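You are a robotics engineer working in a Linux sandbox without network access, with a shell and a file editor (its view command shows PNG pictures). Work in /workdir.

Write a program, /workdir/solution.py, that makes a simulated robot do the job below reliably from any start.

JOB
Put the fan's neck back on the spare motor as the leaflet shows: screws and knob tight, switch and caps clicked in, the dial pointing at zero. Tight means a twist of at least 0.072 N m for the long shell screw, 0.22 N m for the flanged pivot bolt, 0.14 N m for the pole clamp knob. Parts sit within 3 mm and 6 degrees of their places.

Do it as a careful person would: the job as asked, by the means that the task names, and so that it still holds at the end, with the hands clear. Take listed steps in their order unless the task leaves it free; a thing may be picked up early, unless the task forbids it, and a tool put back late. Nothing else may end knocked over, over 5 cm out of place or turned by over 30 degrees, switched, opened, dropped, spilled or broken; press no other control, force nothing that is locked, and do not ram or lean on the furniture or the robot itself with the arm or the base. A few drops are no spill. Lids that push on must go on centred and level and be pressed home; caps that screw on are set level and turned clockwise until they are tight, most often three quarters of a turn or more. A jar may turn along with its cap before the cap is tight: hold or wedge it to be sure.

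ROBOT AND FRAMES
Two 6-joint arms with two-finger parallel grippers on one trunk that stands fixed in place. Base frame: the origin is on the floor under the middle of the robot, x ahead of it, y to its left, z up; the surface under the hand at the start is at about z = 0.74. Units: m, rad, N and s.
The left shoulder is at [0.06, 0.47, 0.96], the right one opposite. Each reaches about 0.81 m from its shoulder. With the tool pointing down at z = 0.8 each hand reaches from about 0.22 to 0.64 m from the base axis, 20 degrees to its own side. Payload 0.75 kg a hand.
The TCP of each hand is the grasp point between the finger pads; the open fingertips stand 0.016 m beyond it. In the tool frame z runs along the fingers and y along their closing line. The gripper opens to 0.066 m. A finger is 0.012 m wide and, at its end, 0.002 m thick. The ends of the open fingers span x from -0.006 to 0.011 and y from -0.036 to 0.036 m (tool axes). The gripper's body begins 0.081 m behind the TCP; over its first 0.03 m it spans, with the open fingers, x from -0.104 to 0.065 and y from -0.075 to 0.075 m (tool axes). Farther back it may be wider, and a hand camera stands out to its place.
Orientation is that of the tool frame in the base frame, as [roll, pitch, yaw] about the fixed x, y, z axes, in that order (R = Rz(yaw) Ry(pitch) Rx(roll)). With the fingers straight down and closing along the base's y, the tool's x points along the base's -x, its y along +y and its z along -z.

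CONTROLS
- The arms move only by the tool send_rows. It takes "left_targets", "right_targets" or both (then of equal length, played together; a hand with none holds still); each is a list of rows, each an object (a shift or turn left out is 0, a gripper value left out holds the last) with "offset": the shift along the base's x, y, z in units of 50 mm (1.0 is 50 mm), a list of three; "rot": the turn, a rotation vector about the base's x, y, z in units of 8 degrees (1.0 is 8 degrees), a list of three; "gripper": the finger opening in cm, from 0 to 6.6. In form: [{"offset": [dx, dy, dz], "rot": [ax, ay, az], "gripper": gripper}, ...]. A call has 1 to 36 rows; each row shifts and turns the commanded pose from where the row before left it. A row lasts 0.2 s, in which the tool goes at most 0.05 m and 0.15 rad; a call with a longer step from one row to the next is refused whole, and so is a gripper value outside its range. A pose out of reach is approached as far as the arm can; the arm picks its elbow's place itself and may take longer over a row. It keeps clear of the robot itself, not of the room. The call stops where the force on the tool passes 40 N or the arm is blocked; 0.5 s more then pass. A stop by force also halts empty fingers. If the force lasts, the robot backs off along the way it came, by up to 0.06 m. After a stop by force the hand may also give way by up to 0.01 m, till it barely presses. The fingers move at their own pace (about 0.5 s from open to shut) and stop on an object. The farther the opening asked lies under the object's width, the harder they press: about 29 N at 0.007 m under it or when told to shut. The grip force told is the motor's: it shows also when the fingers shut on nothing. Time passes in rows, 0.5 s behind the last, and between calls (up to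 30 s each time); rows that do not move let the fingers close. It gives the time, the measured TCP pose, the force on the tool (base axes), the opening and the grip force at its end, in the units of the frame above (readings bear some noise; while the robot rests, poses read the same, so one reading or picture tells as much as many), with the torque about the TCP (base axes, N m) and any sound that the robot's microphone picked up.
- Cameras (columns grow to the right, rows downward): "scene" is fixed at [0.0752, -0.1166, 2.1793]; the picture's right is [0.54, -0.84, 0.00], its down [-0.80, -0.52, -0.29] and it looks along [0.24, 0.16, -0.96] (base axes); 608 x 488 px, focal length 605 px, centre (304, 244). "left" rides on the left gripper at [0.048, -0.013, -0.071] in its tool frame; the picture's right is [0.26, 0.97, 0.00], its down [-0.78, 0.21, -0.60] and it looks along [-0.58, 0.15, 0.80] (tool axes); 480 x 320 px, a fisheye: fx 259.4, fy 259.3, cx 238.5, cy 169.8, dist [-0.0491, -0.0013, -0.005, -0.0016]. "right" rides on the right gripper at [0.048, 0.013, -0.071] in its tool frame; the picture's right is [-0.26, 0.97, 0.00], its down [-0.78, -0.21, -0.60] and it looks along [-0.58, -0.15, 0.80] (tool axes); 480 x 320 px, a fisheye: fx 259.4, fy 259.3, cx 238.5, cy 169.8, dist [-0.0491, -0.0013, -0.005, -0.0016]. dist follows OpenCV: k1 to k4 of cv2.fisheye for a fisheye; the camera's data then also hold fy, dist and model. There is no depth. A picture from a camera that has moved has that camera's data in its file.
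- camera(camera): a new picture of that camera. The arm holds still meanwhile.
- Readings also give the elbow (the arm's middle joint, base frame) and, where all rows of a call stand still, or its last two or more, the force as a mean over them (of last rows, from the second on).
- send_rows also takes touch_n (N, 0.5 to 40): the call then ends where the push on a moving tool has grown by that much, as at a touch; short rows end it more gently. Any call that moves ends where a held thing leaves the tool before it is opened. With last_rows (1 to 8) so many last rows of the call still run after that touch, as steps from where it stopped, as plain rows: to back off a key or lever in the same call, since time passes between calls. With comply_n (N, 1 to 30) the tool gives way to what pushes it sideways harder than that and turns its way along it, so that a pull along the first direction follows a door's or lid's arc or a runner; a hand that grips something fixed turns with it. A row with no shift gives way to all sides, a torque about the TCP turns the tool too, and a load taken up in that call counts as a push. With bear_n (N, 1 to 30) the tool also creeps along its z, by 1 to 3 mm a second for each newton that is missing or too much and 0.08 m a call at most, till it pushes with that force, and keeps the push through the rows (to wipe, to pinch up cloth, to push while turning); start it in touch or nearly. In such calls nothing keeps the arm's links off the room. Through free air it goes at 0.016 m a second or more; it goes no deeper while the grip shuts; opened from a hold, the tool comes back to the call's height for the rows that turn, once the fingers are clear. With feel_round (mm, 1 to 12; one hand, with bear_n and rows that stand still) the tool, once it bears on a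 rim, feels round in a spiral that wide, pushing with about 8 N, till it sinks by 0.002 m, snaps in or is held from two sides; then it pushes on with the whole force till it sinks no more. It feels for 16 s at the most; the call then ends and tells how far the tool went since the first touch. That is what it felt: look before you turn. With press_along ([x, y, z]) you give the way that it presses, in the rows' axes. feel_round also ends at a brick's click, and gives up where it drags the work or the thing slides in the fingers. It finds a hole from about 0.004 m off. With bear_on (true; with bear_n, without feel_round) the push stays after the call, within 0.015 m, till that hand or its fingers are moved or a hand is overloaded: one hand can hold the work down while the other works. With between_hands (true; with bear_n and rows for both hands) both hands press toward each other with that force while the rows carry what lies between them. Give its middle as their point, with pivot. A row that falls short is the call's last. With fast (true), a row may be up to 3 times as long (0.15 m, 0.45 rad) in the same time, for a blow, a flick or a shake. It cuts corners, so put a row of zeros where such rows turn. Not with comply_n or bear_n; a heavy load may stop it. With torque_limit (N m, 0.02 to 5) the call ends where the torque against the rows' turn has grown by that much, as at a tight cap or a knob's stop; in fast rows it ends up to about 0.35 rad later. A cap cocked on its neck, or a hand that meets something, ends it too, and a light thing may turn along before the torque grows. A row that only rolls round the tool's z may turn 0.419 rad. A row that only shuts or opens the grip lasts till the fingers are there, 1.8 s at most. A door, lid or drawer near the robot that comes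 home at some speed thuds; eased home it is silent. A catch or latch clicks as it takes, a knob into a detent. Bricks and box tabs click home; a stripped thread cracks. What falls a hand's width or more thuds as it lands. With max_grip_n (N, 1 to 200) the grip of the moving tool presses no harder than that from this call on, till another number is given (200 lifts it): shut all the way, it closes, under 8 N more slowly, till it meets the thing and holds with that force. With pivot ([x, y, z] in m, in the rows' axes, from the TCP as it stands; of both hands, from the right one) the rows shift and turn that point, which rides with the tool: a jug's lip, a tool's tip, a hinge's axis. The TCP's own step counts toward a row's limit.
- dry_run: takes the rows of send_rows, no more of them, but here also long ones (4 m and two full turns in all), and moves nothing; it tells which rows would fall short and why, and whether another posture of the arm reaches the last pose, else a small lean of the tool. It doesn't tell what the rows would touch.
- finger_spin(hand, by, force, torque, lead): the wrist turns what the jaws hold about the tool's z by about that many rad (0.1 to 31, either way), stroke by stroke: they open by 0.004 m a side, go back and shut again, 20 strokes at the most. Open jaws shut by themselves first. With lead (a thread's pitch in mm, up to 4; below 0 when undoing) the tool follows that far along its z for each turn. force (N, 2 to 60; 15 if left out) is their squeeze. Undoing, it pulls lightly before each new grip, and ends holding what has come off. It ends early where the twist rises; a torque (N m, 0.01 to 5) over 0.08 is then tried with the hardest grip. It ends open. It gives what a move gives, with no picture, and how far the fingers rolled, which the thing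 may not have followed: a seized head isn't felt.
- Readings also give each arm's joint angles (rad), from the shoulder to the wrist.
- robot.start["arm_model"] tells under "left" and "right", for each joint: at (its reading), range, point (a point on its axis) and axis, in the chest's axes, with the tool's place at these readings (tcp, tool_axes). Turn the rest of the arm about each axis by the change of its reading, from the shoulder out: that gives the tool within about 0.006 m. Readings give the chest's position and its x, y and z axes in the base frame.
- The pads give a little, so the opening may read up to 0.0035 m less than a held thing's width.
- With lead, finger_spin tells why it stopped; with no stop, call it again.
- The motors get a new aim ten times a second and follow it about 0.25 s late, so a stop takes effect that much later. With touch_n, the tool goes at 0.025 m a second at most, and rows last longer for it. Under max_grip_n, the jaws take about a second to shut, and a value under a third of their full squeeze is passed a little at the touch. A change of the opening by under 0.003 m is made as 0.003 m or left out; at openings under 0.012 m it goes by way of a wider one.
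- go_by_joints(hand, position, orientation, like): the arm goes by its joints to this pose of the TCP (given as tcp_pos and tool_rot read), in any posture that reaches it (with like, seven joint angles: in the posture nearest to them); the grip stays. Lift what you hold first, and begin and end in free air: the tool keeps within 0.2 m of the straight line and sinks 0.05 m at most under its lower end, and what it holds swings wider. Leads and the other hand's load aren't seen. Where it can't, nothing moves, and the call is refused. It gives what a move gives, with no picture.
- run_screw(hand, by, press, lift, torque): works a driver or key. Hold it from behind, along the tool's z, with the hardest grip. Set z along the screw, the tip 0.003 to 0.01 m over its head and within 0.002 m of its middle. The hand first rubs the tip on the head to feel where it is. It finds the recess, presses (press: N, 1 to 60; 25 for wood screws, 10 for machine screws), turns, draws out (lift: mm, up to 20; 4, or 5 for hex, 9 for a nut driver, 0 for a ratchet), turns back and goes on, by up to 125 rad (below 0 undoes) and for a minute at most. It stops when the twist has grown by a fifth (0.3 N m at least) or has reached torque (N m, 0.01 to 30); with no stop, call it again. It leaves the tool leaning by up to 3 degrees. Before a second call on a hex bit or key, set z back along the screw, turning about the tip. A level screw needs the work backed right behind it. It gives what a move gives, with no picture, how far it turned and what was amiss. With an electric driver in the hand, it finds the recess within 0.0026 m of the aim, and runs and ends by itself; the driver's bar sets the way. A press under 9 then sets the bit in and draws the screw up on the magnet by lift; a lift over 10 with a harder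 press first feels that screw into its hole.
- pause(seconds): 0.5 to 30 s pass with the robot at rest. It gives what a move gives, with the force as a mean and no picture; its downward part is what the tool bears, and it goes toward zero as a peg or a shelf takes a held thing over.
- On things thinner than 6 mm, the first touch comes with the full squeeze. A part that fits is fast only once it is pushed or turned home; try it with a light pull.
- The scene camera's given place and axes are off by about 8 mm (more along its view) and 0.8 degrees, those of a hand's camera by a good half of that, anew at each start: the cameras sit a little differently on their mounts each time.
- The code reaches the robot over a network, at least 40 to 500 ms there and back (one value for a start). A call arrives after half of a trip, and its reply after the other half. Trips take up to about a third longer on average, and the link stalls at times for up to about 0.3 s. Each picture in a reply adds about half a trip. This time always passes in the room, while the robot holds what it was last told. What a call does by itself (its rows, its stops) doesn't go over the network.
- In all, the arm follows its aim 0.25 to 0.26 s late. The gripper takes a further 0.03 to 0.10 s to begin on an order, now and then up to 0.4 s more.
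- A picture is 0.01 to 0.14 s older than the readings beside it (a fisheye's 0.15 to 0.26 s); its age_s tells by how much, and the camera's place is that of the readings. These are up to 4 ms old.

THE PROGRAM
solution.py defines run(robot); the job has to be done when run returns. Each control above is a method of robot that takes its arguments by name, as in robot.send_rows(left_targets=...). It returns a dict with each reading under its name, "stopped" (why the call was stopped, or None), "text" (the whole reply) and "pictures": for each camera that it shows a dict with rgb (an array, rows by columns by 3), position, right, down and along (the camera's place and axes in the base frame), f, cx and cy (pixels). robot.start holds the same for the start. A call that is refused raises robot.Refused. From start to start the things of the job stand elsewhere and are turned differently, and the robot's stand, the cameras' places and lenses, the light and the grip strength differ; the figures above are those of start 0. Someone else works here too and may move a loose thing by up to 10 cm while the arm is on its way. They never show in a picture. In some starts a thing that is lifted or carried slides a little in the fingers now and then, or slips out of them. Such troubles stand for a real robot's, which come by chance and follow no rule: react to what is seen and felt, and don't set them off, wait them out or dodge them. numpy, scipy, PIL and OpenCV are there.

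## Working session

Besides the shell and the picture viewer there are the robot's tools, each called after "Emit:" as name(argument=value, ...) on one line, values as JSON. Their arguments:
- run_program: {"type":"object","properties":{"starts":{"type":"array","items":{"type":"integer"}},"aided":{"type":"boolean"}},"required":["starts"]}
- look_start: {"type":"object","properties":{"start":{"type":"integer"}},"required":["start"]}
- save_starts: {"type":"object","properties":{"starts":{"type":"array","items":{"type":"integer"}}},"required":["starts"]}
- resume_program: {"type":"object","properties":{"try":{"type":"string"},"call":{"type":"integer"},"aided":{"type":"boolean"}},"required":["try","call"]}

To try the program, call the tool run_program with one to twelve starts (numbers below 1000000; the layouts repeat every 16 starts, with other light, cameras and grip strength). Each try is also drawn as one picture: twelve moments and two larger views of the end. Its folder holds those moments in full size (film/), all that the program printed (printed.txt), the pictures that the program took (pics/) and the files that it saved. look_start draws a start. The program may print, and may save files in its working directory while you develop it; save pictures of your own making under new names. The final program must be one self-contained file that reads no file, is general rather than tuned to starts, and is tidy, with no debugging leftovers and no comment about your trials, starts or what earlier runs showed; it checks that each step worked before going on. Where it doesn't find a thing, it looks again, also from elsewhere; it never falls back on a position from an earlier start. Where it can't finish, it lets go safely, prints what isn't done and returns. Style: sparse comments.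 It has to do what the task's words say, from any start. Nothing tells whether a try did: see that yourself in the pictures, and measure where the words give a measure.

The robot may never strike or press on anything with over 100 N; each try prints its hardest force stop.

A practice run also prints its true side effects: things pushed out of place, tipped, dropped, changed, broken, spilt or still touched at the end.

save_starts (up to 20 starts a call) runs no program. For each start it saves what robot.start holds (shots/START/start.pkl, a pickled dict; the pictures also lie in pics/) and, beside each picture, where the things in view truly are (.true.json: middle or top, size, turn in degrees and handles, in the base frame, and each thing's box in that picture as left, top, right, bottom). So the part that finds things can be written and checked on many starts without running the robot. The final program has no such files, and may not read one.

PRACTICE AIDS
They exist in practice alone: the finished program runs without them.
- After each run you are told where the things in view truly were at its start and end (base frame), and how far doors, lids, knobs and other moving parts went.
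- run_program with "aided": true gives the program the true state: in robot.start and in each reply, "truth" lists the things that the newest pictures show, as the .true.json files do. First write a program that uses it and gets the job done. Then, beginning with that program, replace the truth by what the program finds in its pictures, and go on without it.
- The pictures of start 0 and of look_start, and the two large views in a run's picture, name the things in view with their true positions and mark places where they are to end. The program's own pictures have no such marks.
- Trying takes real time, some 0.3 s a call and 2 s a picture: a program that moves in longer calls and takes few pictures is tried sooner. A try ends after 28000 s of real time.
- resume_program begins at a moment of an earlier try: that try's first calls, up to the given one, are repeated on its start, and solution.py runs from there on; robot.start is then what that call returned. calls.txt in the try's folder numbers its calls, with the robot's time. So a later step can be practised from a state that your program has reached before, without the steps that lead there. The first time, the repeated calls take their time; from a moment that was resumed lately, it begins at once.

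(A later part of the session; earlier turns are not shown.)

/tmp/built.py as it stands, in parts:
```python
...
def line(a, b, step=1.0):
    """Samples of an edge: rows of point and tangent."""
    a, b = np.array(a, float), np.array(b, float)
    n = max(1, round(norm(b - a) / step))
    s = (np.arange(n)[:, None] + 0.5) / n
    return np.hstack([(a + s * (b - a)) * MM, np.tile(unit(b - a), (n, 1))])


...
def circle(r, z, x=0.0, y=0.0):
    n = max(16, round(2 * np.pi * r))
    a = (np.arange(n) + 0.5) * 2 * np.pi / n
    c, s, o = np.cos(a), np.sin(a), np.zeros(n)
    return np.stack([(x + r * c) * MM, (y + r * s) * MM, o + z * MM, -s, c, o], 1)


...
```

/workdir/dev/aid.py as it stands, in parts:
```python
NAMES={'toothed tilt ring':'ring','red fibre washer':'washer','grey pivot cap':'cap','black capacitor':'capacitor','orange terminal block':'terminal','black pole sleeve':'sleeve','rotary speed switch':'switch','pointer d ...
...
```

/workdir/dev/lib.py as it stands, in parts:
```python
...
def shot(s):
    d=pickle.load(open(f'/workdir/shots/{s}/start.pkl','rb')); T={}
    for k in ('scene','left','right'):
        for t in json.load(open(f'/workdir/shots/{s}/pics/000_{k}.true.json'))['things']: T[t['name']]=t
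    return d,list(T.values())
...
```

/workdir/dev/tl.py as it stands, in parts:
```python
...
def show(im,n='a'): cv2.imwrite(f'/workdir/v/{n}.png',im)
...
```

```bash
cd /workdir; cat src/f_room* src/g_hands* src/j_job*
```

```text
# ---------------------------------------------------------------- finding a way

def hand_points():
    """Points on a shut hand: place, the way it goes as the jaws open, and the room that it needs."""
    rows = []
    for side, z in itertools.product((1, -1), (15.6, 12, 8, 3, -3, -10, -19, -30, -41)):
        s = (15.6 - z) / 56.6
        for x, y in itertools.product(np.linspace(-3.4 - 5.6 * s, 8.6 + 11.4 * s, 3), (5 * s, 2 + 21 * s)):
            rows.append((x, side * y, z, side, 0.6 + 4 * s))
    rows += [(x, side * y, -55, side, 6) for side in (1, -1) for x in (-12, 9, 30) for y in (4, 25)]
    rows += [(x, y, -81, 0, 10) for x in np.linspace(-104, 65, 8) for y in np.linspace(-75, 75, 7) if abs(x) < 45 or abs(y) < 30]
    rows += [(x, y, -63, 0, 8) for x in (38, 65) for y in (-30, 0, 30)]
    rows += [(x, y, z, 0, 25) for x in (-110, -65, -20, 25) for y in (-25, 25) for z in (-125, -170)]
    return np.array(rows) * [MM, MM, MM, 0.5, MM]


HAND = hand_points()
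FAR = 40 * MM


def keep_out_shape():
    """The screwdriver in its block and the leaflet, beside the cradle."""
    leaflet = [(x + dx, y, z) for x, y in ((66, 590), (142, 166)) for dx, z in ((0, 0), (60, 268), (200, 0))]
    return Shape([tube(19, 105, 212, place=shift(9, -362), drawn=False), tube(4, 70, 105, place=shift(10, -357), drawn=False),
                  Hull(leaflet, False)])


class Room:
    """What stands where, and which moves keep clear of it."""

    def __init__(self, robot):
        self.robot = robot
        self.arms = [Arm(robot, "left"), Arm(robot, "right")]
        shapes = bench_shape(), stands_shape(), keep_out_shape()
        self.bench = Part("cradle", Shape(sum((s.solids for s in shapes), []), sum((s.marks for s in shapes), [])), 1, pinch(0, 0), tilts=[0])
        self.parts = make_parts()

    def things(self, *but):
        but += tuple(arm.held for arm in self.arms)
        return [(p.shape, p.T) for p in (self.bench, *self.parts.values()) if p.T is not None and p not in but]

    def distance(self, points, things, limit=FAR):
        """From points to the nearest of the things, up to a limit."""
        flat = points.reshape(-1, 3)
        out = np.full(len(flat), limit)
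        for shape, T in things:
            ids = np.flatnonzero(((flat - apply(T, shape.middle)) ** 2).sum(1) < (shape.radius + limit) ** 2)
            local = apply(inv(T), flat[ids])
            for solid in shape.solids if len(ids) else ():
                near = ((local > solid.corners.min(0) - limit) & (local < solid.corners.max(0) + limit)).all(1)
                if near.any():
                    out[ids[near]] = np.minimum(out[ids[near]], solid.distance(local[near]))
        return out.reshape(points.shape[:-1])

    def clearance(self, arm, q, opening, things, load=None, enough=10 * MM):
        """The least room to spare around the hand, the forearm and a load, for a stack of joint values."""
        elbow, wrist, tool = (arm.base(arm.errors) @ T for T in arm.chain(q + arm.errors[6:12]))
        local = HAND[:, :3] + HAND[:, 3:4] * EY * (np.zeros(len(q)) + opening)[:, None, None]
        needs = HAND[:, 4]
        if load is not None:
            local, needs = np.concatenate([local, np.tile(load, (len(q), 1, 1))], 1), np.r_[needs, np.zeros(len(load))]
        points = local @ tool[:, :3, :3].transpose(0, 2, 1) + tool[:, None, :3, 3]
        forearm = wrist[:, None, :3, 3] + np.linspace(0, 0.6, 5)[:, None] * (elbow - wrist)[:, None, :3, 3]
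        points, needs = np.concatenate([points, forearm], 1), np.r_[needs, [55 * MM] * 5]
        spare = np.minimum((points[..., 2] - TABLE - needs + 4 * np.maximum(points[..., 2] - TABLE - needs, 0)).min(1), enough)
        for group in (needs < 11 * MM, needs >= 11 * MM):
            gaps = self.distance(points[:, group], things, needs[group].max() + enough) - needs[group]
            spare = np.minimum(spare, gaps.min(1))
        return spare

    def effort(self, arm, tools, openings, things, level=True):
        """A cost for each tool pose; infinite where the hand can't come down to it."""
        cost = np.full(len(tools), np.inf)
        tilt, slope = np.arccos(np.clip(-tools[:, 2, 2], -1, 1)) / DEG, np.abs(tools[:, 2, 1]) / DEG * level
        ids = np.flatnonzero((tilt < 56) & (slope < 14))
        q, above = arm.joints(tools[ids]), arm.joints(lifted(tools[ids], 45 * MM))
        ok = arm.allows(q) & arm.allows(above) & (np.abs(q[:, 5]) < 2.8) & (arm.stretch(above) < REACH - 15 * MM * level)
        ids, q, above = ids[ok], q[ok], above[ok]
        if len(ids):
            spare = self.clearance(arm, q, openings[ids], things, enough=5 * MM)
            cost[ids] = ((tilt[ids] / 32) ** 2 + (slope[ids] / 6) ** 2 + 0.03 * q[:, 5] ** 2 + 0.6 * (1 - spare / (5 * MM)) ** 2
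                         + 0.3 * np.exp((arm.stretch(above) - REACH) / (8 * MM)) + np.exp((0.2 - q[:, 4]) / 0.12))
            cost[ids[spare < 0]] = np.inf
        return cost

    def grip_costs(self, arm, part, poses, slack=9 * MM):
        """For each of a part's grips the least cost over equivalent poses, and the pose that has it."""
        poses = np.array(poses)
        tools = (poses[:, None] @ part.grips).reshape(-1, 4, 4)
        cost = self.effort(arm, tools, np.tile(part.widths, len(poses)) + slack, self.things(part)).reshape(len(poses), -1)
        return cost.min(0) + part.dislikes / 2, poses[cost.argmin(0)]

    def free_spots(self, part):
        """Roomy places on the table near the robot: to its left, in the middle and to its right."""
        x, y = np.meshgrid(np.arange(0.265, 0.48, 0.01), np.arange(-0.36, 0.5, 0.01))
        points = np.stack([x.ravel(), y.ravel(), np.full(x.size, TABLE + 3 * MM)], 1)
        need = part.shape.radius + 32 * MM
        room = self.distance(points, self.things(part), need)
        merits = [5 * room - np.hypot(points[:, 0] - 0.3, points[:, 1] - side) for side in (0.22, 0.0, -0.2)]
        return [np.r_[points[merit.argmax(), :2], TABLE] for merit in merits]

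    def route(self, part, seats):
        """The first leg of the cheapest way to a seat: the arm, the grip, the part's pose, and where it is set down between."""
        nodes = [part.T @ part.turns, np.array(seats)]
        legs = self.cheapest(part, nodes)
        if not legs or legs[0] > 2.2:
            for spot, rest in itertools.product(self.free_spots(part), part.stays):
                fold = part.fold if abs(rest[2, 2]) > 0.99 else 1
                for yaw in np.arange(0, 360 / fold, 45):
                    T = turn(EZ, yaw) @ rest
                    nodes.append(pose(spot - apply(T, part.shape.middle) * [1, 1, 0]) @ T @ part.turns)
            legs = self.cheapest(part, nodes)
        if not legs:
            raise Trouble(f"no way to take the {part.name}")
        _, arm, grip, start, target = legs
        return arm, grip, start, None if target == 1 else nodes[target]

    def cheapest(self, part, nodes):
        found = [[self.grip_costs(arm, part, poses, (4 if i == 1 else 9) * MM) for i, poses in enumerate(nodes)] for arm in self.arms]
        costs = np.array([[cost for cost, _ in row] for row in found]).transpose(1, 0, 2).reshape(len(nodes), -1)
        both = costs[:, None] + costs[None]
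        leg = both.min(2) + 1.0
        remaining = np.where(np.arange(len(nodes)) == 1, 0, np.inf)
        for _ in range(3):
            remaining = np.minimum(remaining, (leg + remaining).min(1))
        target = 1 + int((leg[0] + remaining)[1:].argmin())
        if not np.isfinite(leg[0, target] + remaining[target]):
            return None
        side, grip = divmod(int(both[0, target].argmin()), len(part.grips))
        return leg[0, target] + remaining[target], self.arms[side], grip, found[side][0][1][grip], target

    def travel(self, arm, goal, opening=None):
        """Brings an arm to joint values over whatever stands between, with the other arm out of the way."""
        load = None if arm.held is None else apply(arm.grasp, arm.held.points)
        width, things = max(arm.width, opening or 0), self.things()
        ends = self.clearance(arm, np.array([arm.q, goal]), width, things, load, 25 * MM)
        ways = []
        for rise in (0, 0.06, 0.12, 0.2, 0.3, 0.45, 0.6):
            stops = [arm.q, *(np.clip(q + rise * np.array([0, -1, 0, 0, 1, 0]), *arm.limits) for q in (arm.q, goal) if rise), goal]
            path = sum((arm.paced(a, b) for a, b in zip(stops, stops[1:])), [])
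            fine = np.vstack([np.linspace(a, b, 2, endpoint=False) for a, b in zip([arm.q, *path], path)])
            gone = np.r_[0, np.cumsum(np.abs(np.diff(fine, axis=0)) @ [0.5, 0.5, 0.35, 0.2, 0.2, 0.1])]
            need = np.minimum(np.minimum(ends[0] + gone / 5, ends[1] + (gone[-1] - gone) / 5), 25 * MM) - 3 * MM
            ways.append(((self.clearance(arm, fine, width, things, load, 25 * MM) - need).min(), path))
            if ways[-1][0] > 0:
                break
        spare, path = max(ways, key=lambda way: way[0])
        if spare < -12 * MM:
            raise Trouble("no clear way")
        arm.follow(path, opening, free=False)
        arm.nudge(np.zeros(6))


# ---------------------------------------------------------------- taking and setting down

class Hands(Room):
    """Looks, takes parts and sets them down."""

    def parked(self, arm):
        return arm.nominal_joints(pose([0.3, arm.shoulder[1], TABLE + 0.27]) @ DOWN)

    def go(self, arm, T, opening=None):
        for other in self.arms:
            if other is not arm and np.abs(other.q - self.parked(other))[:3].max() > 0.1:
                self.travel(other, np.r_[self.parked(other)[:5], np.clip(other.q[5], -0.5, 0.5)])
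        q = arm.joints(T)
        if not arm.allows(q):
            raise Trouble("that lies out of reach")
        self.travel(arm, q, opening)

    def look(self, arm):
        picture = arm.picture()
        fresh = len(arm.sightings) < 6
        arm.sight(picture, self.bench.shape, self.bench.T, self.things(self.bench),
                  blurs=(8, 4, 2, 1) if fresh else (1,), reaches=(5, 3, 2, 1.5) if fresh else (3, 2, 1.5))
        if arm.held is not None:
            picture.blockers.append((arm.held.shape, inv(arm.eye(None)) @ arm.grasp))
        return picture

    def refine(self, part, pictures, mm, degrees, blurs=(2, 1)):
        fit = Fit(part.shape, part.T, part.doubt(part.T, mm, degrees), pictures, self.things(part), blurs)
        note("refine", part, pictures, fit)
        if fit.count > 20 and fit.score > 0.25:
            part.T = fit.T
        return fit

    def check_grasp(self, arm, picture, mm=(0.7, 0.3, 0.7), degrees=(1.5, 2.5, 1.5)):
        """Measures how the held part sits in the fingers."""
        part, tool = arm.held, arm.true(picture.q)
        picture.blockers.pop()
        fit = Fit(part.shape, tool @ arm.grasp, part.doubt(arm.grasp, mm, degrees), [picture], self.things(), (2, 1))
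        note("grasp", part, [picture], fit, tool @ arm.grasp)
        if fit.count > 15 and fit.score > 0.25:
            arm.grasp = inv(tool) @ fit.T
        picture.blockers.append((part.shape, inv(arm.eye(None)) @ arm.grasp))
        return fit

    def hover(self, arm, T, opening, least=25 * MM):
        """The lowest pose over T from which the hand can travel."""
        load = None if arm.held is None else apply(arm.grasp, arm.held.points)
        poses = np.array([lifted(T, h) for h in least + np.arange(0, 60, 5) * MM])
        q = arm.joints(poses)
        ok = arm.allows(q)
        if not ok.any():
            raise Trouble("that lies out of reach")
        return poses[ok][self.clearance(arm, q[ok], opening, self.things(), load, 18 * MM).argmax()]

    def roomiest(self, arm, T, width, things, most=16):
        """The widest opening round a part for which the fingers have room."""
        openings = np.minimum(width + np.linspace(most, 4, 7) * MM, WIDEST)
        return openings[self.clearance(arm, np.tile(arm.joints(T), (7, 1)), openings, things, enough=2 * MM).round(4).argmax()]

    def come_down(self, arm, T, above, point=PAD, opening=None, within=0.45 * MM):
        """Stops a height over T, from where a dip takes a point of the tool to its place."""
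        q = arm.joints(T)
        before = arm.true(q + np.eye(6)[1] * above / arm.jacobian(q, point)[2, 1])
        if arm.height(before) > 12 * MM:
            arm.glide(lifted(before, 8 * MM), 12 * MM, opening=opening)
        arm.glide(before, 3 * MM, opening=opening)
        arm.settle(T, point, within)
        note("settled", arm, T, point)

    def take(self, arm, part, grip, start):
        offset, width = inv(part.T) @ start @ part.grips[grip], part.widths[grip]
        self.go(arm, self.hover(arm, part.T @ offset, WIDEST, 30 * MM), WIDEST)
        if self.refine(part, [self.look(arm)], (2, 2, 0.3), (0.3, 0.3, 3)).score < 0.22:
            raise Trouble(f"the {part.name} isn't where it was")
        T = part.T @ offset
        self.come_down(arm, T, 5 * MM, opening=self.roomiest(arm, T, width, self.things(part)), within=0.7 * MM)
        arm.dip(T)
        arm.grip(0)
        note("gripped", arm, T, PAD)
        if not -5 * MM < arm.width - width < 4 * MM:
            arm.grip(width + 12 * MM)
            arm.glide(lifted(T, 40 * MM), 15 * MM)
            raise Trouble(f"the {part.name} isn't in the fingers")
        arm.held, arm.grasp = part, inv(part.grips[grip])
        arm.grasp = pose((apply(inv(arm.tool) @ T, PAD) - PAD) * [1, 0, 1]) @ arm.grasp
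        if "screw" in part.name:
            for height in (3, 7, 12, 18, 25):
                arm.glide(lifted(T, height * MM), 1.2 * MM, free=False)
                note("gripped", arm, T, PAD)
        arm.glide(self.hover(arm, T, width, 40 * MM), 10 * MM, rest=1)
        self.check_grasp(arm, self.look(arm))

    def placing(self, arm, poses):
        """Of equivalent poses for the held part, the index of the handiest."""
        tools = poses @ inv(arm.grasp)
        for rise in (0, 2, 5):
            cost = self.effort(arm, lifted(tools, rise * MM), np.full(len(tools), arm.width + 4 * MM), self.things(), level=False)
            if np.isfinite(cost).any():
                return int((cost + 0.05 * np.abs(arm.joints(tools)[:, 5] - arm.q[5])).argmin())
        raise Trouble(f"no way to set the {arm.held.name} down")

    def sink(self, arm, depth, point=PAD, pace=4 * MM):
        """Lowers the tool straight by a depth, or till it bears."""
        T = lifted(arm.tool, -depth)
        for _ in range(20):
            left = arm.height(T)
            if left < 4 * MM or arm.bears():
                break
            arm.glide(lifted(T, max(left - pace, 2 * MM)), 2 * MM, free=False)
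            note("sink", arm, T, PAD)
        return arm.dip(T, point)

    def press(self, arm, force, point):
        """Bears straight down through a point of the tool, then eases off."""
        aim = arm.aim
        for _ in range(8):
            missing = force - arm.force[2]
            if missing < 1.5:
                break
            arm.play([arm.aim - arm.jacobian(arm.q, point)[2] * min(0.8 * missing, 10) / STIFFNESS])
            note("press", arm, arm.tool, PAD)
        arm.play([aim])

    def let_go(self, arm):
        part, T = arm.held, arm.tool
        arm.grip(self.roomiest(arm, T, arm.width + 2 * MM, self.things(), 10))
        part.T, arm.held = T @ arm.grasp, None
        arm.glide(self.hover(arm, T, WIDEST, 30 * MM), 8 * MM)
        arm.grip(WIDEST)

    def set_down(self, arm, poses):
        part, goal = arm.held, poses[self.placing(arm, poses)]
        T = goal @ inv(arm.grasp)
        self.go(arm, self.hover(arm, T, arm.width))
        self.come_down(arm, T, 4 * MM, within=3 * MM)
        arm.dip(lifted(T, -0.5 * MM))
        self.let_go(arm)
        part.T = pose((part.T[:3, 3] - goal[:3, 3]) * [1, 1, 0]) @ goal
        self.refine(part, [self.look(arm)], (2, 2, 0.1), (0.1, 0.1, 4))


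# ---------------------------------------------------------------- the job

PECKS = [np.zeros(3)] * 2 + [turn(EZ, a)[:3, 0] * r * MM for r, step in ((1.2, 90), (2.2, 60)) for a in range(0, 360, step)]


class Job(Hands):
    def survey(self):
        for arm in self.arms:
            arm.jump(self.parked(arm))
        self.pictures = []
        for arm, side in zip(self.arms, (1, -1)):
            for (x, y, z), yaw, lean in (((0.36, 0.16, 0.27), -20, 30), ((0.40, 0.30, 0.22), -80, 10), ((0.33, 0.03, 0.17), 35, 15),
                                         ((0.42, 0.10, 0.25), -140, 25), ((0.30, 0.20, 0.15), -35, 0)):
                self.go(arm, pose([x, side * y, TABLE + z]) @ turn(EZ, side * yaw) @ turn(EY, lean) @ DOWN, WIDEST)
                picture = self.look(arm)
                if len(self.pictures) % 5 < 2:
                    note("fingers", arm.sight_fingers(picture).score)
                self.pictures.append(picture)
            note("calibrated", len(arm.sightings), arm.errors * 1000)

    def insert(self, arm, key):
        part, seat = arm.held, SEATS[key]
        base = self.parts.get(seat.base, self.bench)
        rise = seat.drop
        spin = part.turns[self.placing(arm, lifted(base.T @ seat.T, rise) @ part.turns)]
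        self.go(arm, self.hover(arm, base.T @ seat.T @ spin @ inv(arm.grasp), arm.width, seat.entry + 18 * MM))
        for aside in PECKS:
            picture = self.look(arm)
            self.check_grasp(arm, picture)
            if seat.base:
                self.refine(base, [picture], (0.4, 0.4, 0.2), 0.3, (1,))
            T, lead = pose(aside) @ base.T @ seat.T @ spin @ inv(arm.grasp), apply(arm.grasp, seat.lead)
            self.come_down(arm, lifted(T, seat.entry), 3.5 * MM, lead)
            note("picture", arm)
            arm.dip(lifted(T, seat.entry - 2.5 * MM), lead)
            self.sink(arm, arm.height(T, lead) - (seat.drop or -1.5 * MM), lead)
            note("inserted", arm, T, lead)
            note("picture", arm)
            if arm.height(T, lead) < seat.entry - 3 * MM or seat.push:
                break
            arm.glide(lifted(T, seat.entry + 5 * MM))
        if seat.push:
            self.press(arm, seat.push, lead)
            note("inserted", arm, T, lead)
        self.let_go(arm)
        part.T = base.T @ seat.T @ spin
        if seat.thread:
            return self.tighten(arm, key)
        self.refine(part, [self.look(arm)], 1, 1.5)

    def stance(self, arm, point):
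        return pose(point) @ turn(EZ, heading(point - arm.shoulder)) @ DOWN @ pose(-TIP)

    def wind_back(self, arm, T, roll, opening, height):
        """Opens the jaws, rolls them back and centres them on T again."""
        self.wind(arm, roll - arm.aim[5], opening)
        T = T @ turn(EZ, (arm.q[5] - arm.joints(T)[5]) / DEG)
        arm.settle(T, TIP, 1.1 * MM, height)
        arm.nudge(np.zeros(6), relax=True)

    def wind(self, arm, by, opening=0, **limits):
        """Sets the jaws and rolls them clockwise; tells whether that went freely."""
        try:
            arm.play([arm.aim + np.eye(6)[5] * a for a in np.linspace(0, by, 2 + int(abs(by) / 0.38))], opening, **limits)
        except Trouble:
            return False
        return True

    def tighten(self, arm, key):
        part, seat = self.parts[key], SEATS[key]
        base, thread = self.parts.get(seat.base, self.bench), seat.thread
        arm = self.arms[0]
        self.go(arm, lifted(self.stance(arm, apply(part.T, EZ * thread.running[0])), 28 * MM), WIDEST)
        picture = self.look(arm)
        if seat.base:
            self.refine(base, [picture], (0.7, 0.7, 0.1), 0.3)
        part.T = lifted(base.T @ seat.T, 5 * MM)
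        self.refine(part, [picture], (0.2, 0.2, 3), 0.2)
        part.T = base.T @ seat.T
        high, low = (self.stance(arm, apply(part.T, EZ * height)) for height, _ in (thread.running, thread.tightening))
        left = TURNS * 2 * np.pi
        self.come_down(arm, lifted(high, TURNS * PITCH * thread.follow), 1 * MM, TIP, thread.running[1] + 9 * MM, 1.5 * MM)
        note("snapshot", "turn_" + key)
        outward = heading(part.T[:3, 3] - base.T[:3, 3]) if seat.base else heading(high[:3, 0])
        middle = wrap(heading(high[:3, 0]) - outward) * DEG
        for _ in range(8):
            while left > 0:
                by = 5.4 if left > 5 else min(left + 0.2, 2.8)
                gap = left / (2 * np.pi) * PITCH
                self.wind_back(arm, lifted(high, gap * thread.follow), np.clip(middle - by / 2, -2.9, 2.9 - by),
                               thread.running[1] + 9 * MM, 0.6 * MM + 0.4 * gap * (1 - thread.follow))
                note("stroke", arm, part, low)
                free = self.wind(arm, by, torque_limit=0.08, max_grip_n=thread.squeeze)
                left = (left - by) * free
                note("stroke", arm, part, low)
            left = 2.6
            for i in range(3):
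                arm.play([arm.aim], thread.tightening[1] + 7 * MM, max_grip_n=200)
                self.wind_back(arm, low, 2.6 * round(middle / np.pi) - 0.35, thread.tightening[1] + 7 * MM, 0.4 * MM)
                arm.grip(0)
                twists = []
                while len(twists) < 12 and sum(twists[-4:]) < 4 * 1.3 * thread.torque:
                    arm.play([arm.aim + np.eye(6)[5] * a for a in (0.03, 0.06)])
                    twists.append(arm.torque[2] - 0.03)
                note("stroke", arm, part, low, np.array(twists) * 100)
                note("shot", arm, part)
                if np.mean(twists[-4:]) < 0.03:
                    break
                if sum(twists[-4:]) >= 4 * 1.3 * thread.torque or i == 2:
                    arm.grip(thread.tightening[1] + 9 * MM)
                    arm.glide(lifted(arm.tool, 35 * MM))
                    return
        raise Trouble(f"the {part.name} doesn't get tight")

    def fit_part(self, key):
        part, seat = self.parts[key], SEATS[key]
        base = self.parts.get(seat.base, self.bench)
        for _ in range(4):
            arm, grip, start, stop = self.route(part, lifted(base.T @ seat.T, seat.drop) @ part.turns)
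            note("route", key, arm.side, stop is None, angle((start @ part.grips[grip])[:3, 2], -EZ))
            self.take(arm, part, grip, start)
            if stop is None:
                return self.insert(arm, key)
            self.set_down(arm, stop)
```

```bash
cd /workdir/dev; cat mk.py hooks.py m_aided.py aid.py ed.py lib.py t3.py lg.py ov.py
```

```text
# mk.py main.py "dict(...)"  -> development build ; mk.py final -> plain build
import sys,glob,re
src=re.sub(r'~(?=-?\d)','',''.join(open(f).read() for f in sorted(glob.glob('/workdir/src/[a-y]_*.py'))))
R=lambda f:open('/workdir/dev/'+f).read()
open('/workdir/solution.py','w').write("import os\nos.environ['OPENBLAS_NUM_THREADS']='1'\n"+src+R('aid.py')+R('hooks.py')+'CFG=%s\n'%sys.argv[2]+R(sys.argv[1]))


import pickle,time,os,traceback,re
np.set_printoptions(linewidth=220,suppress=True,precision=1)
cv2.setNumThreads(1)
class Spy:
    def __init__(s,r,n=0): s.r=r; s.start=r.start; s.Refused=r.Refused; s.n=n; s.last=r.start; s.truth=r.start.get('truth'); s.f=open('calls.pkl','wb'); pickle.dump((n,'start',{},r.start),s.f)
    def merge(s,new):
        if new: s.truth=[t for t in s.truth or [] if t['name'] not in [u['name'] for u in new]]+list(new)
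    def __getattr__(s,name):
        if name.startswith('__'): raise AttributeError(name)
        def call(**k):
            r=getattr(s.r,name)(**k); s.n+=1; s.merge(r.get('truth'))
            pickle.dump((s.n,name,k,{a:b for a,b in r.items() if a!='truth' or name=='camera'}),s.f)
            if 'clock' in r:
                s.last=r; t=[l for l in r['text'].split('\n') if l and not re.match(r'(head pan|left_|right_|chest|clock|truth|stops so|left joints allow|right joints allow)',l)]
                if t: say('TEXT',*t)
            return r
        return call
LOGF=None; SPY=None; JOB=None; T0=time.time()
def fmt(v): return ','.join('%.1f'%x for x in np.ravel(v))
def say(*w):
    print(SPY.n,'%.0fs'%SPY.last['clock'],*[fmt(x) if isinstance(x,np.ndarray) else '%.2f'%x if isinstance(x,float) else x for x in w],file=LOGF,flush=True)
def crop(p,part,T,name,others=()):
    X=apply(inv(p.T)@T,part.shape.middle[None]); k=min(6,150/(max(part.shape.radius*1.1,0.03)/norm(X)*260)); c=p.project(X)[0]
    M=np.array([[-k,0,150+k*c[0]],[0,-k,150+k*c[1]]]); im=cv2.warpAffine(p.rgb[:,:,::-1].copy(),M,(300,300),flags=cv2.INTER_CUBIC); E=p.visible(part.shape,T,list(others),3)
    for q in (p.trace(E,T)[0]@M[:,:2].T+M[:,2] if len(E) else ()): cv2.circle(im,tuple(np.round(q*8).astype(int)),5,(255,255,0),-1,cv2.LINE_AA,3)
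    cv2.putText(im,'%d %s'%(SPY.n,name),(3,14),0,0.5,(0,255,0),1); cv2.imwrite('ov/%04d_%s.jpg'%(SPY.n,name.replace(' ','_')),im)
def true_of(part):
    if not SPY.truth: return None
    key=[k for k,p in JOB.parts.items() if p is part][0]; c=[t for t in SPY.truth if NAMES.get(t['name'],'screw' if 'shell screw' in t['name'] else '')==key.rstrip('12')]
    return c
def off_truth(part,T):
    c=true_of(part)
    if not c: return ''
    m=apply(true_bench(SPY.truth)@inv(JOB.bench.T)@T,part.shape.middle); t=min(c,key=lambda t:norm(m-t['centre']))
    return 'est-true %s tilt %.0f/%s yaw %.0f/%s'%(fmt((m-t['centre'])*1000),angle(T[:3,2],EZ),t['tilt'],heading(T[:3,0]),t['yaw'])
def note(what,*a):
    if what in('refine','grasp'):
        part,pics,fit=a[:3]; T=a[3] if len(a)>3 else part.T; m=part.shape.middle
        say(what,part.name,'n',fit.count,'score',fit.score,'moved',(apply(fit.T,m)-apply(T,m))*1000,rotvec(fit.T[:3,:3]@T[:3,:3].T)/DEG,off_truth(part,fit.T))
        crop(pics[-1],part,fit.T,what+' '+part.name,JOB.things(part))
    elif what in('settled','gripped','sink','press','inserted'):
        arm,T,pt=a; d=apply(arm.tool,pt)-apply(T,pt); j=arm.jacobian(arm.q,pt)[:3,1]
        if what=='settled': d[:2]-=j[:2]/j[2]*d[2]
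        if what in('sink','press'): return print('   %s %s Fz%.0f;'%(what[0],fmt(d*1000) if what=='sink' else '%.1f'%((arm.tool[2,3]-TABLE)*1000),arm.force[2]),end='',file=LOGF)
        say(what,d*1000,'rot',rotvec(arm.tool[:3,:3]@T[:3,:3].T)/DEG,'F',arm.force,'w %.1f z %.1f'%(arm.width*1000,(arm.tool[2,3]-TABLE)*1000))
    elif what=='shot': crop(a[0].picture(),a[1],a[1].T,'shot '+a[1].name,JOB.things(a[1]))
    elif what=='snapshot': snapshot(a[0])
    elif what=='stroke':
        arm,part,T=a[:3]; c=true_of(part); t=min(c,key=lambda t:norm(part.T[:3,3]-t['centre'])) if c else {}
        say(what,'q5 %.2f w %.1f Fz %.0f'%(arm.q[5],arm.width*1000,arm.force[2]),(apply(arm.tool,TIP)-apply(T,TIP))*1000,t.get('centre'),t.get('yaw'),*[' '.join('%d'%round(x) for x in v) for v in a[3:]])
    elif what=='picture':
        arm=a[0]
        if CFG.get('extra') and arm.held is not None:
            p=arm.picture(); crop(p,arm.held,arm.tool@arm.grasp,'at '+arm.held.name,JOB.things()); say('held',off_truth(arm.held,arm.tool@arm.grasp))
    else: say(what,*a)
ARMKEYS=('errors','doubt','sightings','aim','way','lag','grasp')
def snapshot(key):
    J=JOB; pickle.dump(dict(n=SPY.n,start=SPY.start,truth=SPY.truth,bench=J.bench.T,parts={k:(p.T,p.fitted) for k,p in J.parts.items()},arms=[{k:getattr(a,k) for k in ARMKEYS} for a in J.arms],held=[[k for k,p in J.parts.items() if p is a.held] for a in J.arms]),open('state_%s.pkl'%key,'wb'))
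    say('STEP',key,'real %.0f cpu %.0f'%(time.time()-T0,time.process_time()))
def begin(robot):
    global LOGF,SPY,JOB
    os.makedirs('ov',exist_ok=True); LOGF=open('log.txt','w'); SPY=Spy(robot)
    if CFG.get('state'):
        S=pickle.load(open('/workdir/runs/%s/state_%s.pkl'%CFG['state'],'rb')); SPY.start=S['start']; SPY.n=S['n']; SPY.truth=S.get('truth'); SPY.merge(robot.start.get('truth'))
    JOB=Job(SPY)
    if CFG.get('state'):
        JOB.bench.T=S['bench']
        for k,v in S['parts'].items(): JOB.parts[k].T,JOB.parts[k].fitted=v
        for a,d in zip(JOB.arms,S['arms']): a.__dict__.update(d); a.read(robot.start)
        for a,h in zip(JOB.arms,S['held']): a.held=JOB.parts[h[0]] if h else None
    return JOB
def run(robot):
    job=begin(robot)
    try: main(job)
    except Exception: say(traceback.format_exc()); print(traceback.format_exc()[-200:])
    snapshot('end'); SPY.f.close()
def main(job):
    if not CFG.get('state'):
        fill(job,SPY.truth); job.survey(); fill(job,SPY.truth)
        for p in job.pictures: p.arm.place(p)
        for t in SPY.truth:
            k=NAMES.get(t['name'])
            if k and (t['tilt']%180 or k=='knob'):
                part=job.parts[k]; fits=[Fit(part.shape,T,part.doubt(T,1,(1,1,5)),job.pictures,job.things(part),()) for T in [true_pose(t,part,y) for y in range(0,360 if t['tilt']%180 else 45,10)]]
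                f=max(fits,key=lambda f:f.score); part.T=f.T; say('yaw',k,f.score)
    if CFG.get('first'): exec(CFG['first'],globals(),dict(job=job))
    for key in CFG['steps']:
        snapshot(key)
        for i in range(3):
            try: job.fit_part(key); break
            except Trouble as e:
                say('TROUBLE',e)
                if 'where it was' not in str(e):
                    for a in job.arms:
                        if a.held: job.let_go(a)
                        elif a.tool[2,3]<0.9: a.grip(a.width+.012); a.glide(lifted(a.tool,.04))
                    break
                part=job.parts[key]; t=true_of(part)[0]; p=job.arms[0].picture(),job.arms[1].picture()
                part.T=max((Fit(part.shape,T,part.doubt(T,1,(1,1,5)),p,job.things(part),()) for T in [true_pose(t,part,t['yaw']+y) for y in range(0,360 if t['tilt']%180 else 1,10)]),key=lambda f:f.score).T
    if CFG.get('then'): snapshot('then'); exec(CFG['then'],globals(),dict(job=job))


NAMES={'toothed tilt ring':'ring','red fibre washer':'washer','grey pivot cap':'cap','black capacitor':'capacitor','orange terminal block':'terminal','black pole sleeve':'sleeve','rotary speed switch':'switch','pointer dial':'dial','lower neck shell':'lower','upper neck shell':'upper','rubber cord bush':'bush','flanged pivot bolt':'bolt','pole clamp knob':'knob'}
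def true_bench(truth):
    c=[t for t in truth if 'driver' in t['name']][0]['centre']; return pose([0.51+round((c[0]-0.519)*20)/20,0.13+round((c[1]+0.225)*20)/20,TABLE])
def true_pose(t,part,yaw=None):
    k=NAMES.get(t['name'],'screw'); R=turn(EZ,t['yaw'] if yaw is None else yaw)@turn(EY,t['tilt'])
    if k in('lower','upper'): R=R@turn(EZ,90)
    if k=='sleeve': R=turn(EZ,t['yaw']+90)@turn(EY,90)
    return pose(t['centre'])@R@pose(-part.shape.middle)
def fill(room,truth,B=None):
    B0=true_bench(truth); room.bench.T=B=B0 if B is None else B
    for t in truth:
        if t['name'] in NAMES: p=room.parts[NAMES[t['name']]]; p.T=B@inv(B0)@true_pose(t,p)
    room.parts['screw1'].T=B@shift(45,-172,4); room.parts['screw2'].T=B@shift(45,-200,4)
import re
def sub(f,a,b,cnt=1):
    f='/workdir/'+(f if '/' in f else __import__('glob').glob('/workdir/src/'+f+'_*')[0][9:]); s=open(f).read(); assert a in s,('missing',a[:60]); open(f,'w').write(s.replace(a,b) if cnt==0 else s.replace(a,b,cnt))
def put(f,name,text):
    """Replaces the def/class of that name (at the indentation of text)."""
    f='/workdir/'+(f if '/' in f else __import__('glob').glob('/workdir/src/'+f+'_*')[0][9:]); s=open(f).read()
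    m=re.search(r'^( *)(def|class) %s\b.*\n(?:(?:\1 .*)?\n)*'%name,s,re.M); assert m,name
    old=m.group(0); tail=old[len(old.rstrip('\n')):]
    open(f,'w').write(s[:m.start()]+(text.strip('\n')+tail if text.strip() else '')+s[m.end():])
import glob,re,sys,time,pickle,json,os
sys.path.insert(0,'/workdir/dev')
def source(): return re.sub(r'~(?=-?\d)','',''.join(open(f).read() for f in sorted(glob.glob('/workdir/src/[a-y]_*.py'))))
open('/tmp/built.py','w').write(source()); exec(compile(source(),'/tmp/built.py','exec'))
def note(*a): pass
from tl import ld,tagged,grid,lab,show
np.set_printoptions(linewidth=220,suppress=True,precision=2)
class Stub:
    class Refused(Exception): pass
    def __init__(s,start): s.start=start; s.next=None
    def camera(s,camera): return {'pictures':{camera:s.next}}
def replay(arm,d):
    arm.robot.next=d; arm.width=d['read'][arm.side+'_width']; return arm.picture()
def overlay(p,items,k=2,crop=None,size=None,others=()):
    uv=[p.trace(p.visible(sh,T,[it for j,it in enumerate(items) if j!=i]+list(others),1.5 if k>4 else 3),T)[0] for i,(sh,T) in enumerate(items)]
    uv=np.vstack(uv) if uv else np.zeros((0,2))
    H,W=p.rgb.shape[:2]; c=np.array([(W-1)/2,(H-1)/2]) if crop is None else np.array(crop); size=size or (int(W*k),int(H*k))
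    M=np.array([[-k,0,size[0]/2+k*c[0]],[0,-k,size[1]/2+k*c[1]]],float)
    im=cv2.warpAffine(p.rgb[:,:,::-1].copy(),M,size,flags=cv2.INTER_CUBIC)
    for q in uv@M[:,:2].T+M[:,2]: cv2.circle(im,tuple(np.round(q*8).astype(int)),6,(255,255,0),-1,cv2.LINE_AA,3)
    return im
exec(open('/workdir/dev/aid.py').read())
def shot(s):
    d=pickle.load(open(f'/workdir/shots/{s}/start.pkl','rb')); T={}
    for k in ('scene','left','right'):
        for t in json.load(open(f'/workdir/shots/{s}/pics/000_{k}.true.json'))['things']: T[t['name']]=t
    return d,list(T.values())
def calls(run):
    f=open(glob.glob('/workdir/runs/'+run)[0]+'/calls.pkl','rb'); L=[]
    try:
        while True: L.append(pickle.load(f))
    except (EOFError,pickle.UnpicklingError): return L
def world(run,key='end'):
    """Job with the calibration of a snapshot, and all pictures of the run by call number."""
    d=glob.glob('/workdir/runs/'+run)[0]; S=pickle.load(open(f'{d}/state_{key}.pkl','rb')); job=Job(Stub(S['start'])); job.bench.T=S['bench']
    for k,v in S['parts'].items(): job.parts[k].T,job.parts[k].fitted=v
    for a,x in zip(job.arms,S['arms']): a.__dict__.update(x)
    P={}
    for n,name,k,r in calls(run):
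        if name=='camera' and k['camera']!='scene':
            a=job.arms[k['camera']=='right']; a.read(last); a.robot.next=r['pictures'][a.side]; P[n]=a.picture(); P[n].truth=r.get('truth')
        elif 'clock' in r: last=r
    return job,P
def zoom(p,X,k,size=(700,700),items=(),others=()): return overlay(p,list(items),k,p.project(apply(inv(p.T),np.array(X))),size,others)
from lib import *
for s in map(int,sys.argv[1:]):
    d,truth=shot(s); room=Room(Stub(d)); fill(room,truth); out=[]; t0=time.time()
    for k,seat in SEATS.items():
        p=room.parts[k]; S=(room.parts[seat.base] if seat.base else room.bench).T@seat.T; txt=k[:4]+':'
        try:
            for i in range(4):
                if p.T is None: break
                seats=lifted(S,seat.drop)@p.turns
                arm,g,st,via=room.route(p,seats); c,P=room.grip_costs(arm,p,seats if via is None else via,0.004)
                tl=lambda T:round(angle((T@p.grips[g])[:3,2],-EZ)); txt+='%s%d/%d'%(arm.side[0].upper(),tl(st),tl(P[g])); p.T=P[g]
                if via is None: break
        except Trouble: txt+='!!!'
        p.T=S; out.append(txt)
    print(s,*out,'%.1fs'%(time.time()-t0))
# lg.py run from to [exclude-regex]
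import sys,re,glob
t=open(glob.glob('/workdir/runs/'+sys.argv[1])[0]+'/log.txt').read(); t=re.sub(r'\d+ \d+s TEXT head pan, tilt: \[[^\]]*\]\n','',t); t=re.sub(r'head pan, tilt: \[[^\]]*\]','',t)
def num(a,end):
    if a.isdigit(): return int(a)
    m=re.search(r'(\d+) \d+s STEP '+a,t); return int(m.group(1)) if m else 99999
a,b=num(sys.argv[2],0),num(sys.argv[3],1); n=0; out=[]
for l in t.split('\n'):
    m=re.search(r'(\d+) \d+s ',l); n=int(m.group(1)) if m else n
    if a<=n<=b and not(len(sys.argv)>4 and re.search(sys.argv[4],l)):
        s=re.findall(r'   [sp] [^;]*;',l); l=re.sub(r'   [sp] [^;]*;','',l); l=re.sub(r' \d+s ',' ',l,count=1)
        out.append((('[%d]'%len(s)+''.join(x[2:] for x in s[-3:])+' ') if s and 'inserted' in l else '')+l[:170])
print('\n'.join(out[:70]))
# ov.py run [from to] [filter]
import sys,glob,cv2
from tl import *
d=glob.glob('/workdir/runs/'+sys.argv[1]+('' if 'start' in sys.argv[1] else '*'))[0]; a,b=map(int,sys.argv[2:4]) if len(sys.argv)>3 else (0,99999)
import re
F=[f for f in sorted(glob.glob(d+'/ov/*.jpg')) if a<=int(f.split('/')[-1][:4])<=b and (len(sys.argv)<5 or re.search(sys.argv[4],f))][:25]
show(grid([cv2.imread(f) for f in F],min(5,len(F))))
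```

```bash
cd /workdir/dev; export OMP_NUM_THREADS=1 OPENBLAS_NUM_THREADS=1; grep -n "TEXT" ../runs/020_start17/log.txt | grep -v "head pan" | cut -c1-330 | tail -12; cat > p1.py <<'E'
from lib import *
im=np.full((1000,1500,3),255,'u1'); P=lambda x,y:(int(800-y*1100),int(950-x*1100))
for v in np.arange(-.6,.8,.1): cv2.line(im,P(0,v),P(.8,v),(220,)*3); cv2.putText(im,'%.1f'%v,P(0.02,v),0,.4,0)
for v in np.arange(0,.81,.1): cv2.line(im,P(v,-.6),P(v,.7),(220,)*3); cv2.putText(im,'%.1f'%v,P(v,-.6),0,.4,0)
for sy in(.47,-.47):
    for r in(.58,.72): cv2.circle(im,P(.06,sy),int(r*1100),(200,200,255))
for s in range(16):
    d,T=shot(s)
    for t in T:
        k=NAMES.get(t['name'])
        if k: c=tuple(int(v) for v in np.random.default_rng(len(k)*7+ord(k[0])+ord(k[2])).integers(0,200,3)); cv2.circle(im,P(*t['centre'][:2]),3,c,-1); cv2.putText(im,k[:4]+str(s),P(*t['centre'][:2]),0,.38,c)
show(im)
E
python p1.py; cat tl.py | head -40
```

```text
53:878 1262s TEXT left hand out of reach, approached as far as the arm can: row 20 (row 20: the arm would meet the robot's body; short by 0.004 m and 0.0 rad)
54:879 1263s TEXT stopped (left hand): the arm was blocked (hand on the robot's body); the commanded pose is now the measured one
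80:   p 97.3 Fz15;957 1372s TEXT heard: snap
import pickle,cv2,numpy as np,glob,sys
def load(n):
    d=glob.glob(f'/workdir/runs/{int(n):03d}_*')[0]
    return pickle.load(open(d+'/log.pkl','rb'))
def pics(L):
    return [(h,p) for n,k,r in L[1:] for h,p in r.get('pictures',{}).items()]
def undist(p,f=500,W=800,H=600,pitch=0,yaw=0):
    from scipy.spatial.transform import Rotation as Rot
    u,v=np.meshgrid(np.arange(W)-W/2,np.arange(H)-H/2)
    d=np.stack([-u,-v,np.full_like(u,f)],-1)@Rot.from_euler('xy',[pitch,yaw],degrees=True).as_matrix().T
    r=np.hypot(d[...,0],d[...,1])+1e-9; th=np.arctan2(r,d[...,2]); k=p['dist']
    td=th*(1+k[0]*th**2+k[1]*th**4+k[2]*th**6+k[3]*th**8)
    return cv2.remap(np.ascontiguousarray(p['rgb'][:,:,::-1]),(p['cx']+p['f']*td*d[...,0]/r).astype('f4'),(p['cy']+p['fy']*td*d[...,1]/r).astype('f4'),cv2.INTER_CUBIC)
def grid(ims,n):
    ims=list(ims)
    while len(ims)%n: ims.append(ims[0]*0)
    return np.vstack([np.hstack(ims[i:i+n]) for i in range(0,len(ims),n)])
def ld(n,s): return pickle.load(open(f'/workdir/runs/{int(n):03d}_start{s}/log.pkl','rb'))
def tagged(L):
    out=[];last=L[0][2]
    for n,k,r in L[1:]:
        if 'clock' in r: last=r
        for h,p in r.get('pictures',{}).items():
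            p=dict(p,tag=k.get('tag'),hand=h,read={a:b for a,b in last.items() if a!='pictures'},truth=r.get('truth')); out.append(p)
    return out
def lab(im,t):
    im=np.ascontiguousarray(im); cv2.putText(im,str(t),(3,14),0,0.5,(0,255,0),1); return im
def show(im,n='a'): cv2.imwrite(f'/workdir/v/{n}.png',im)
def aim(p,X,f=1200,W=320,H=320):
    R=np.array([p['right'],p['down'],p['along']]); d=R@(np.array(X)-p['position']); d/=np.linalg.norm(d)
    return undist(p,f,W,H,-np.degrees(np.arcsin(d[1])),np.degrees(np.arctan2(d[0],d[2])))
```

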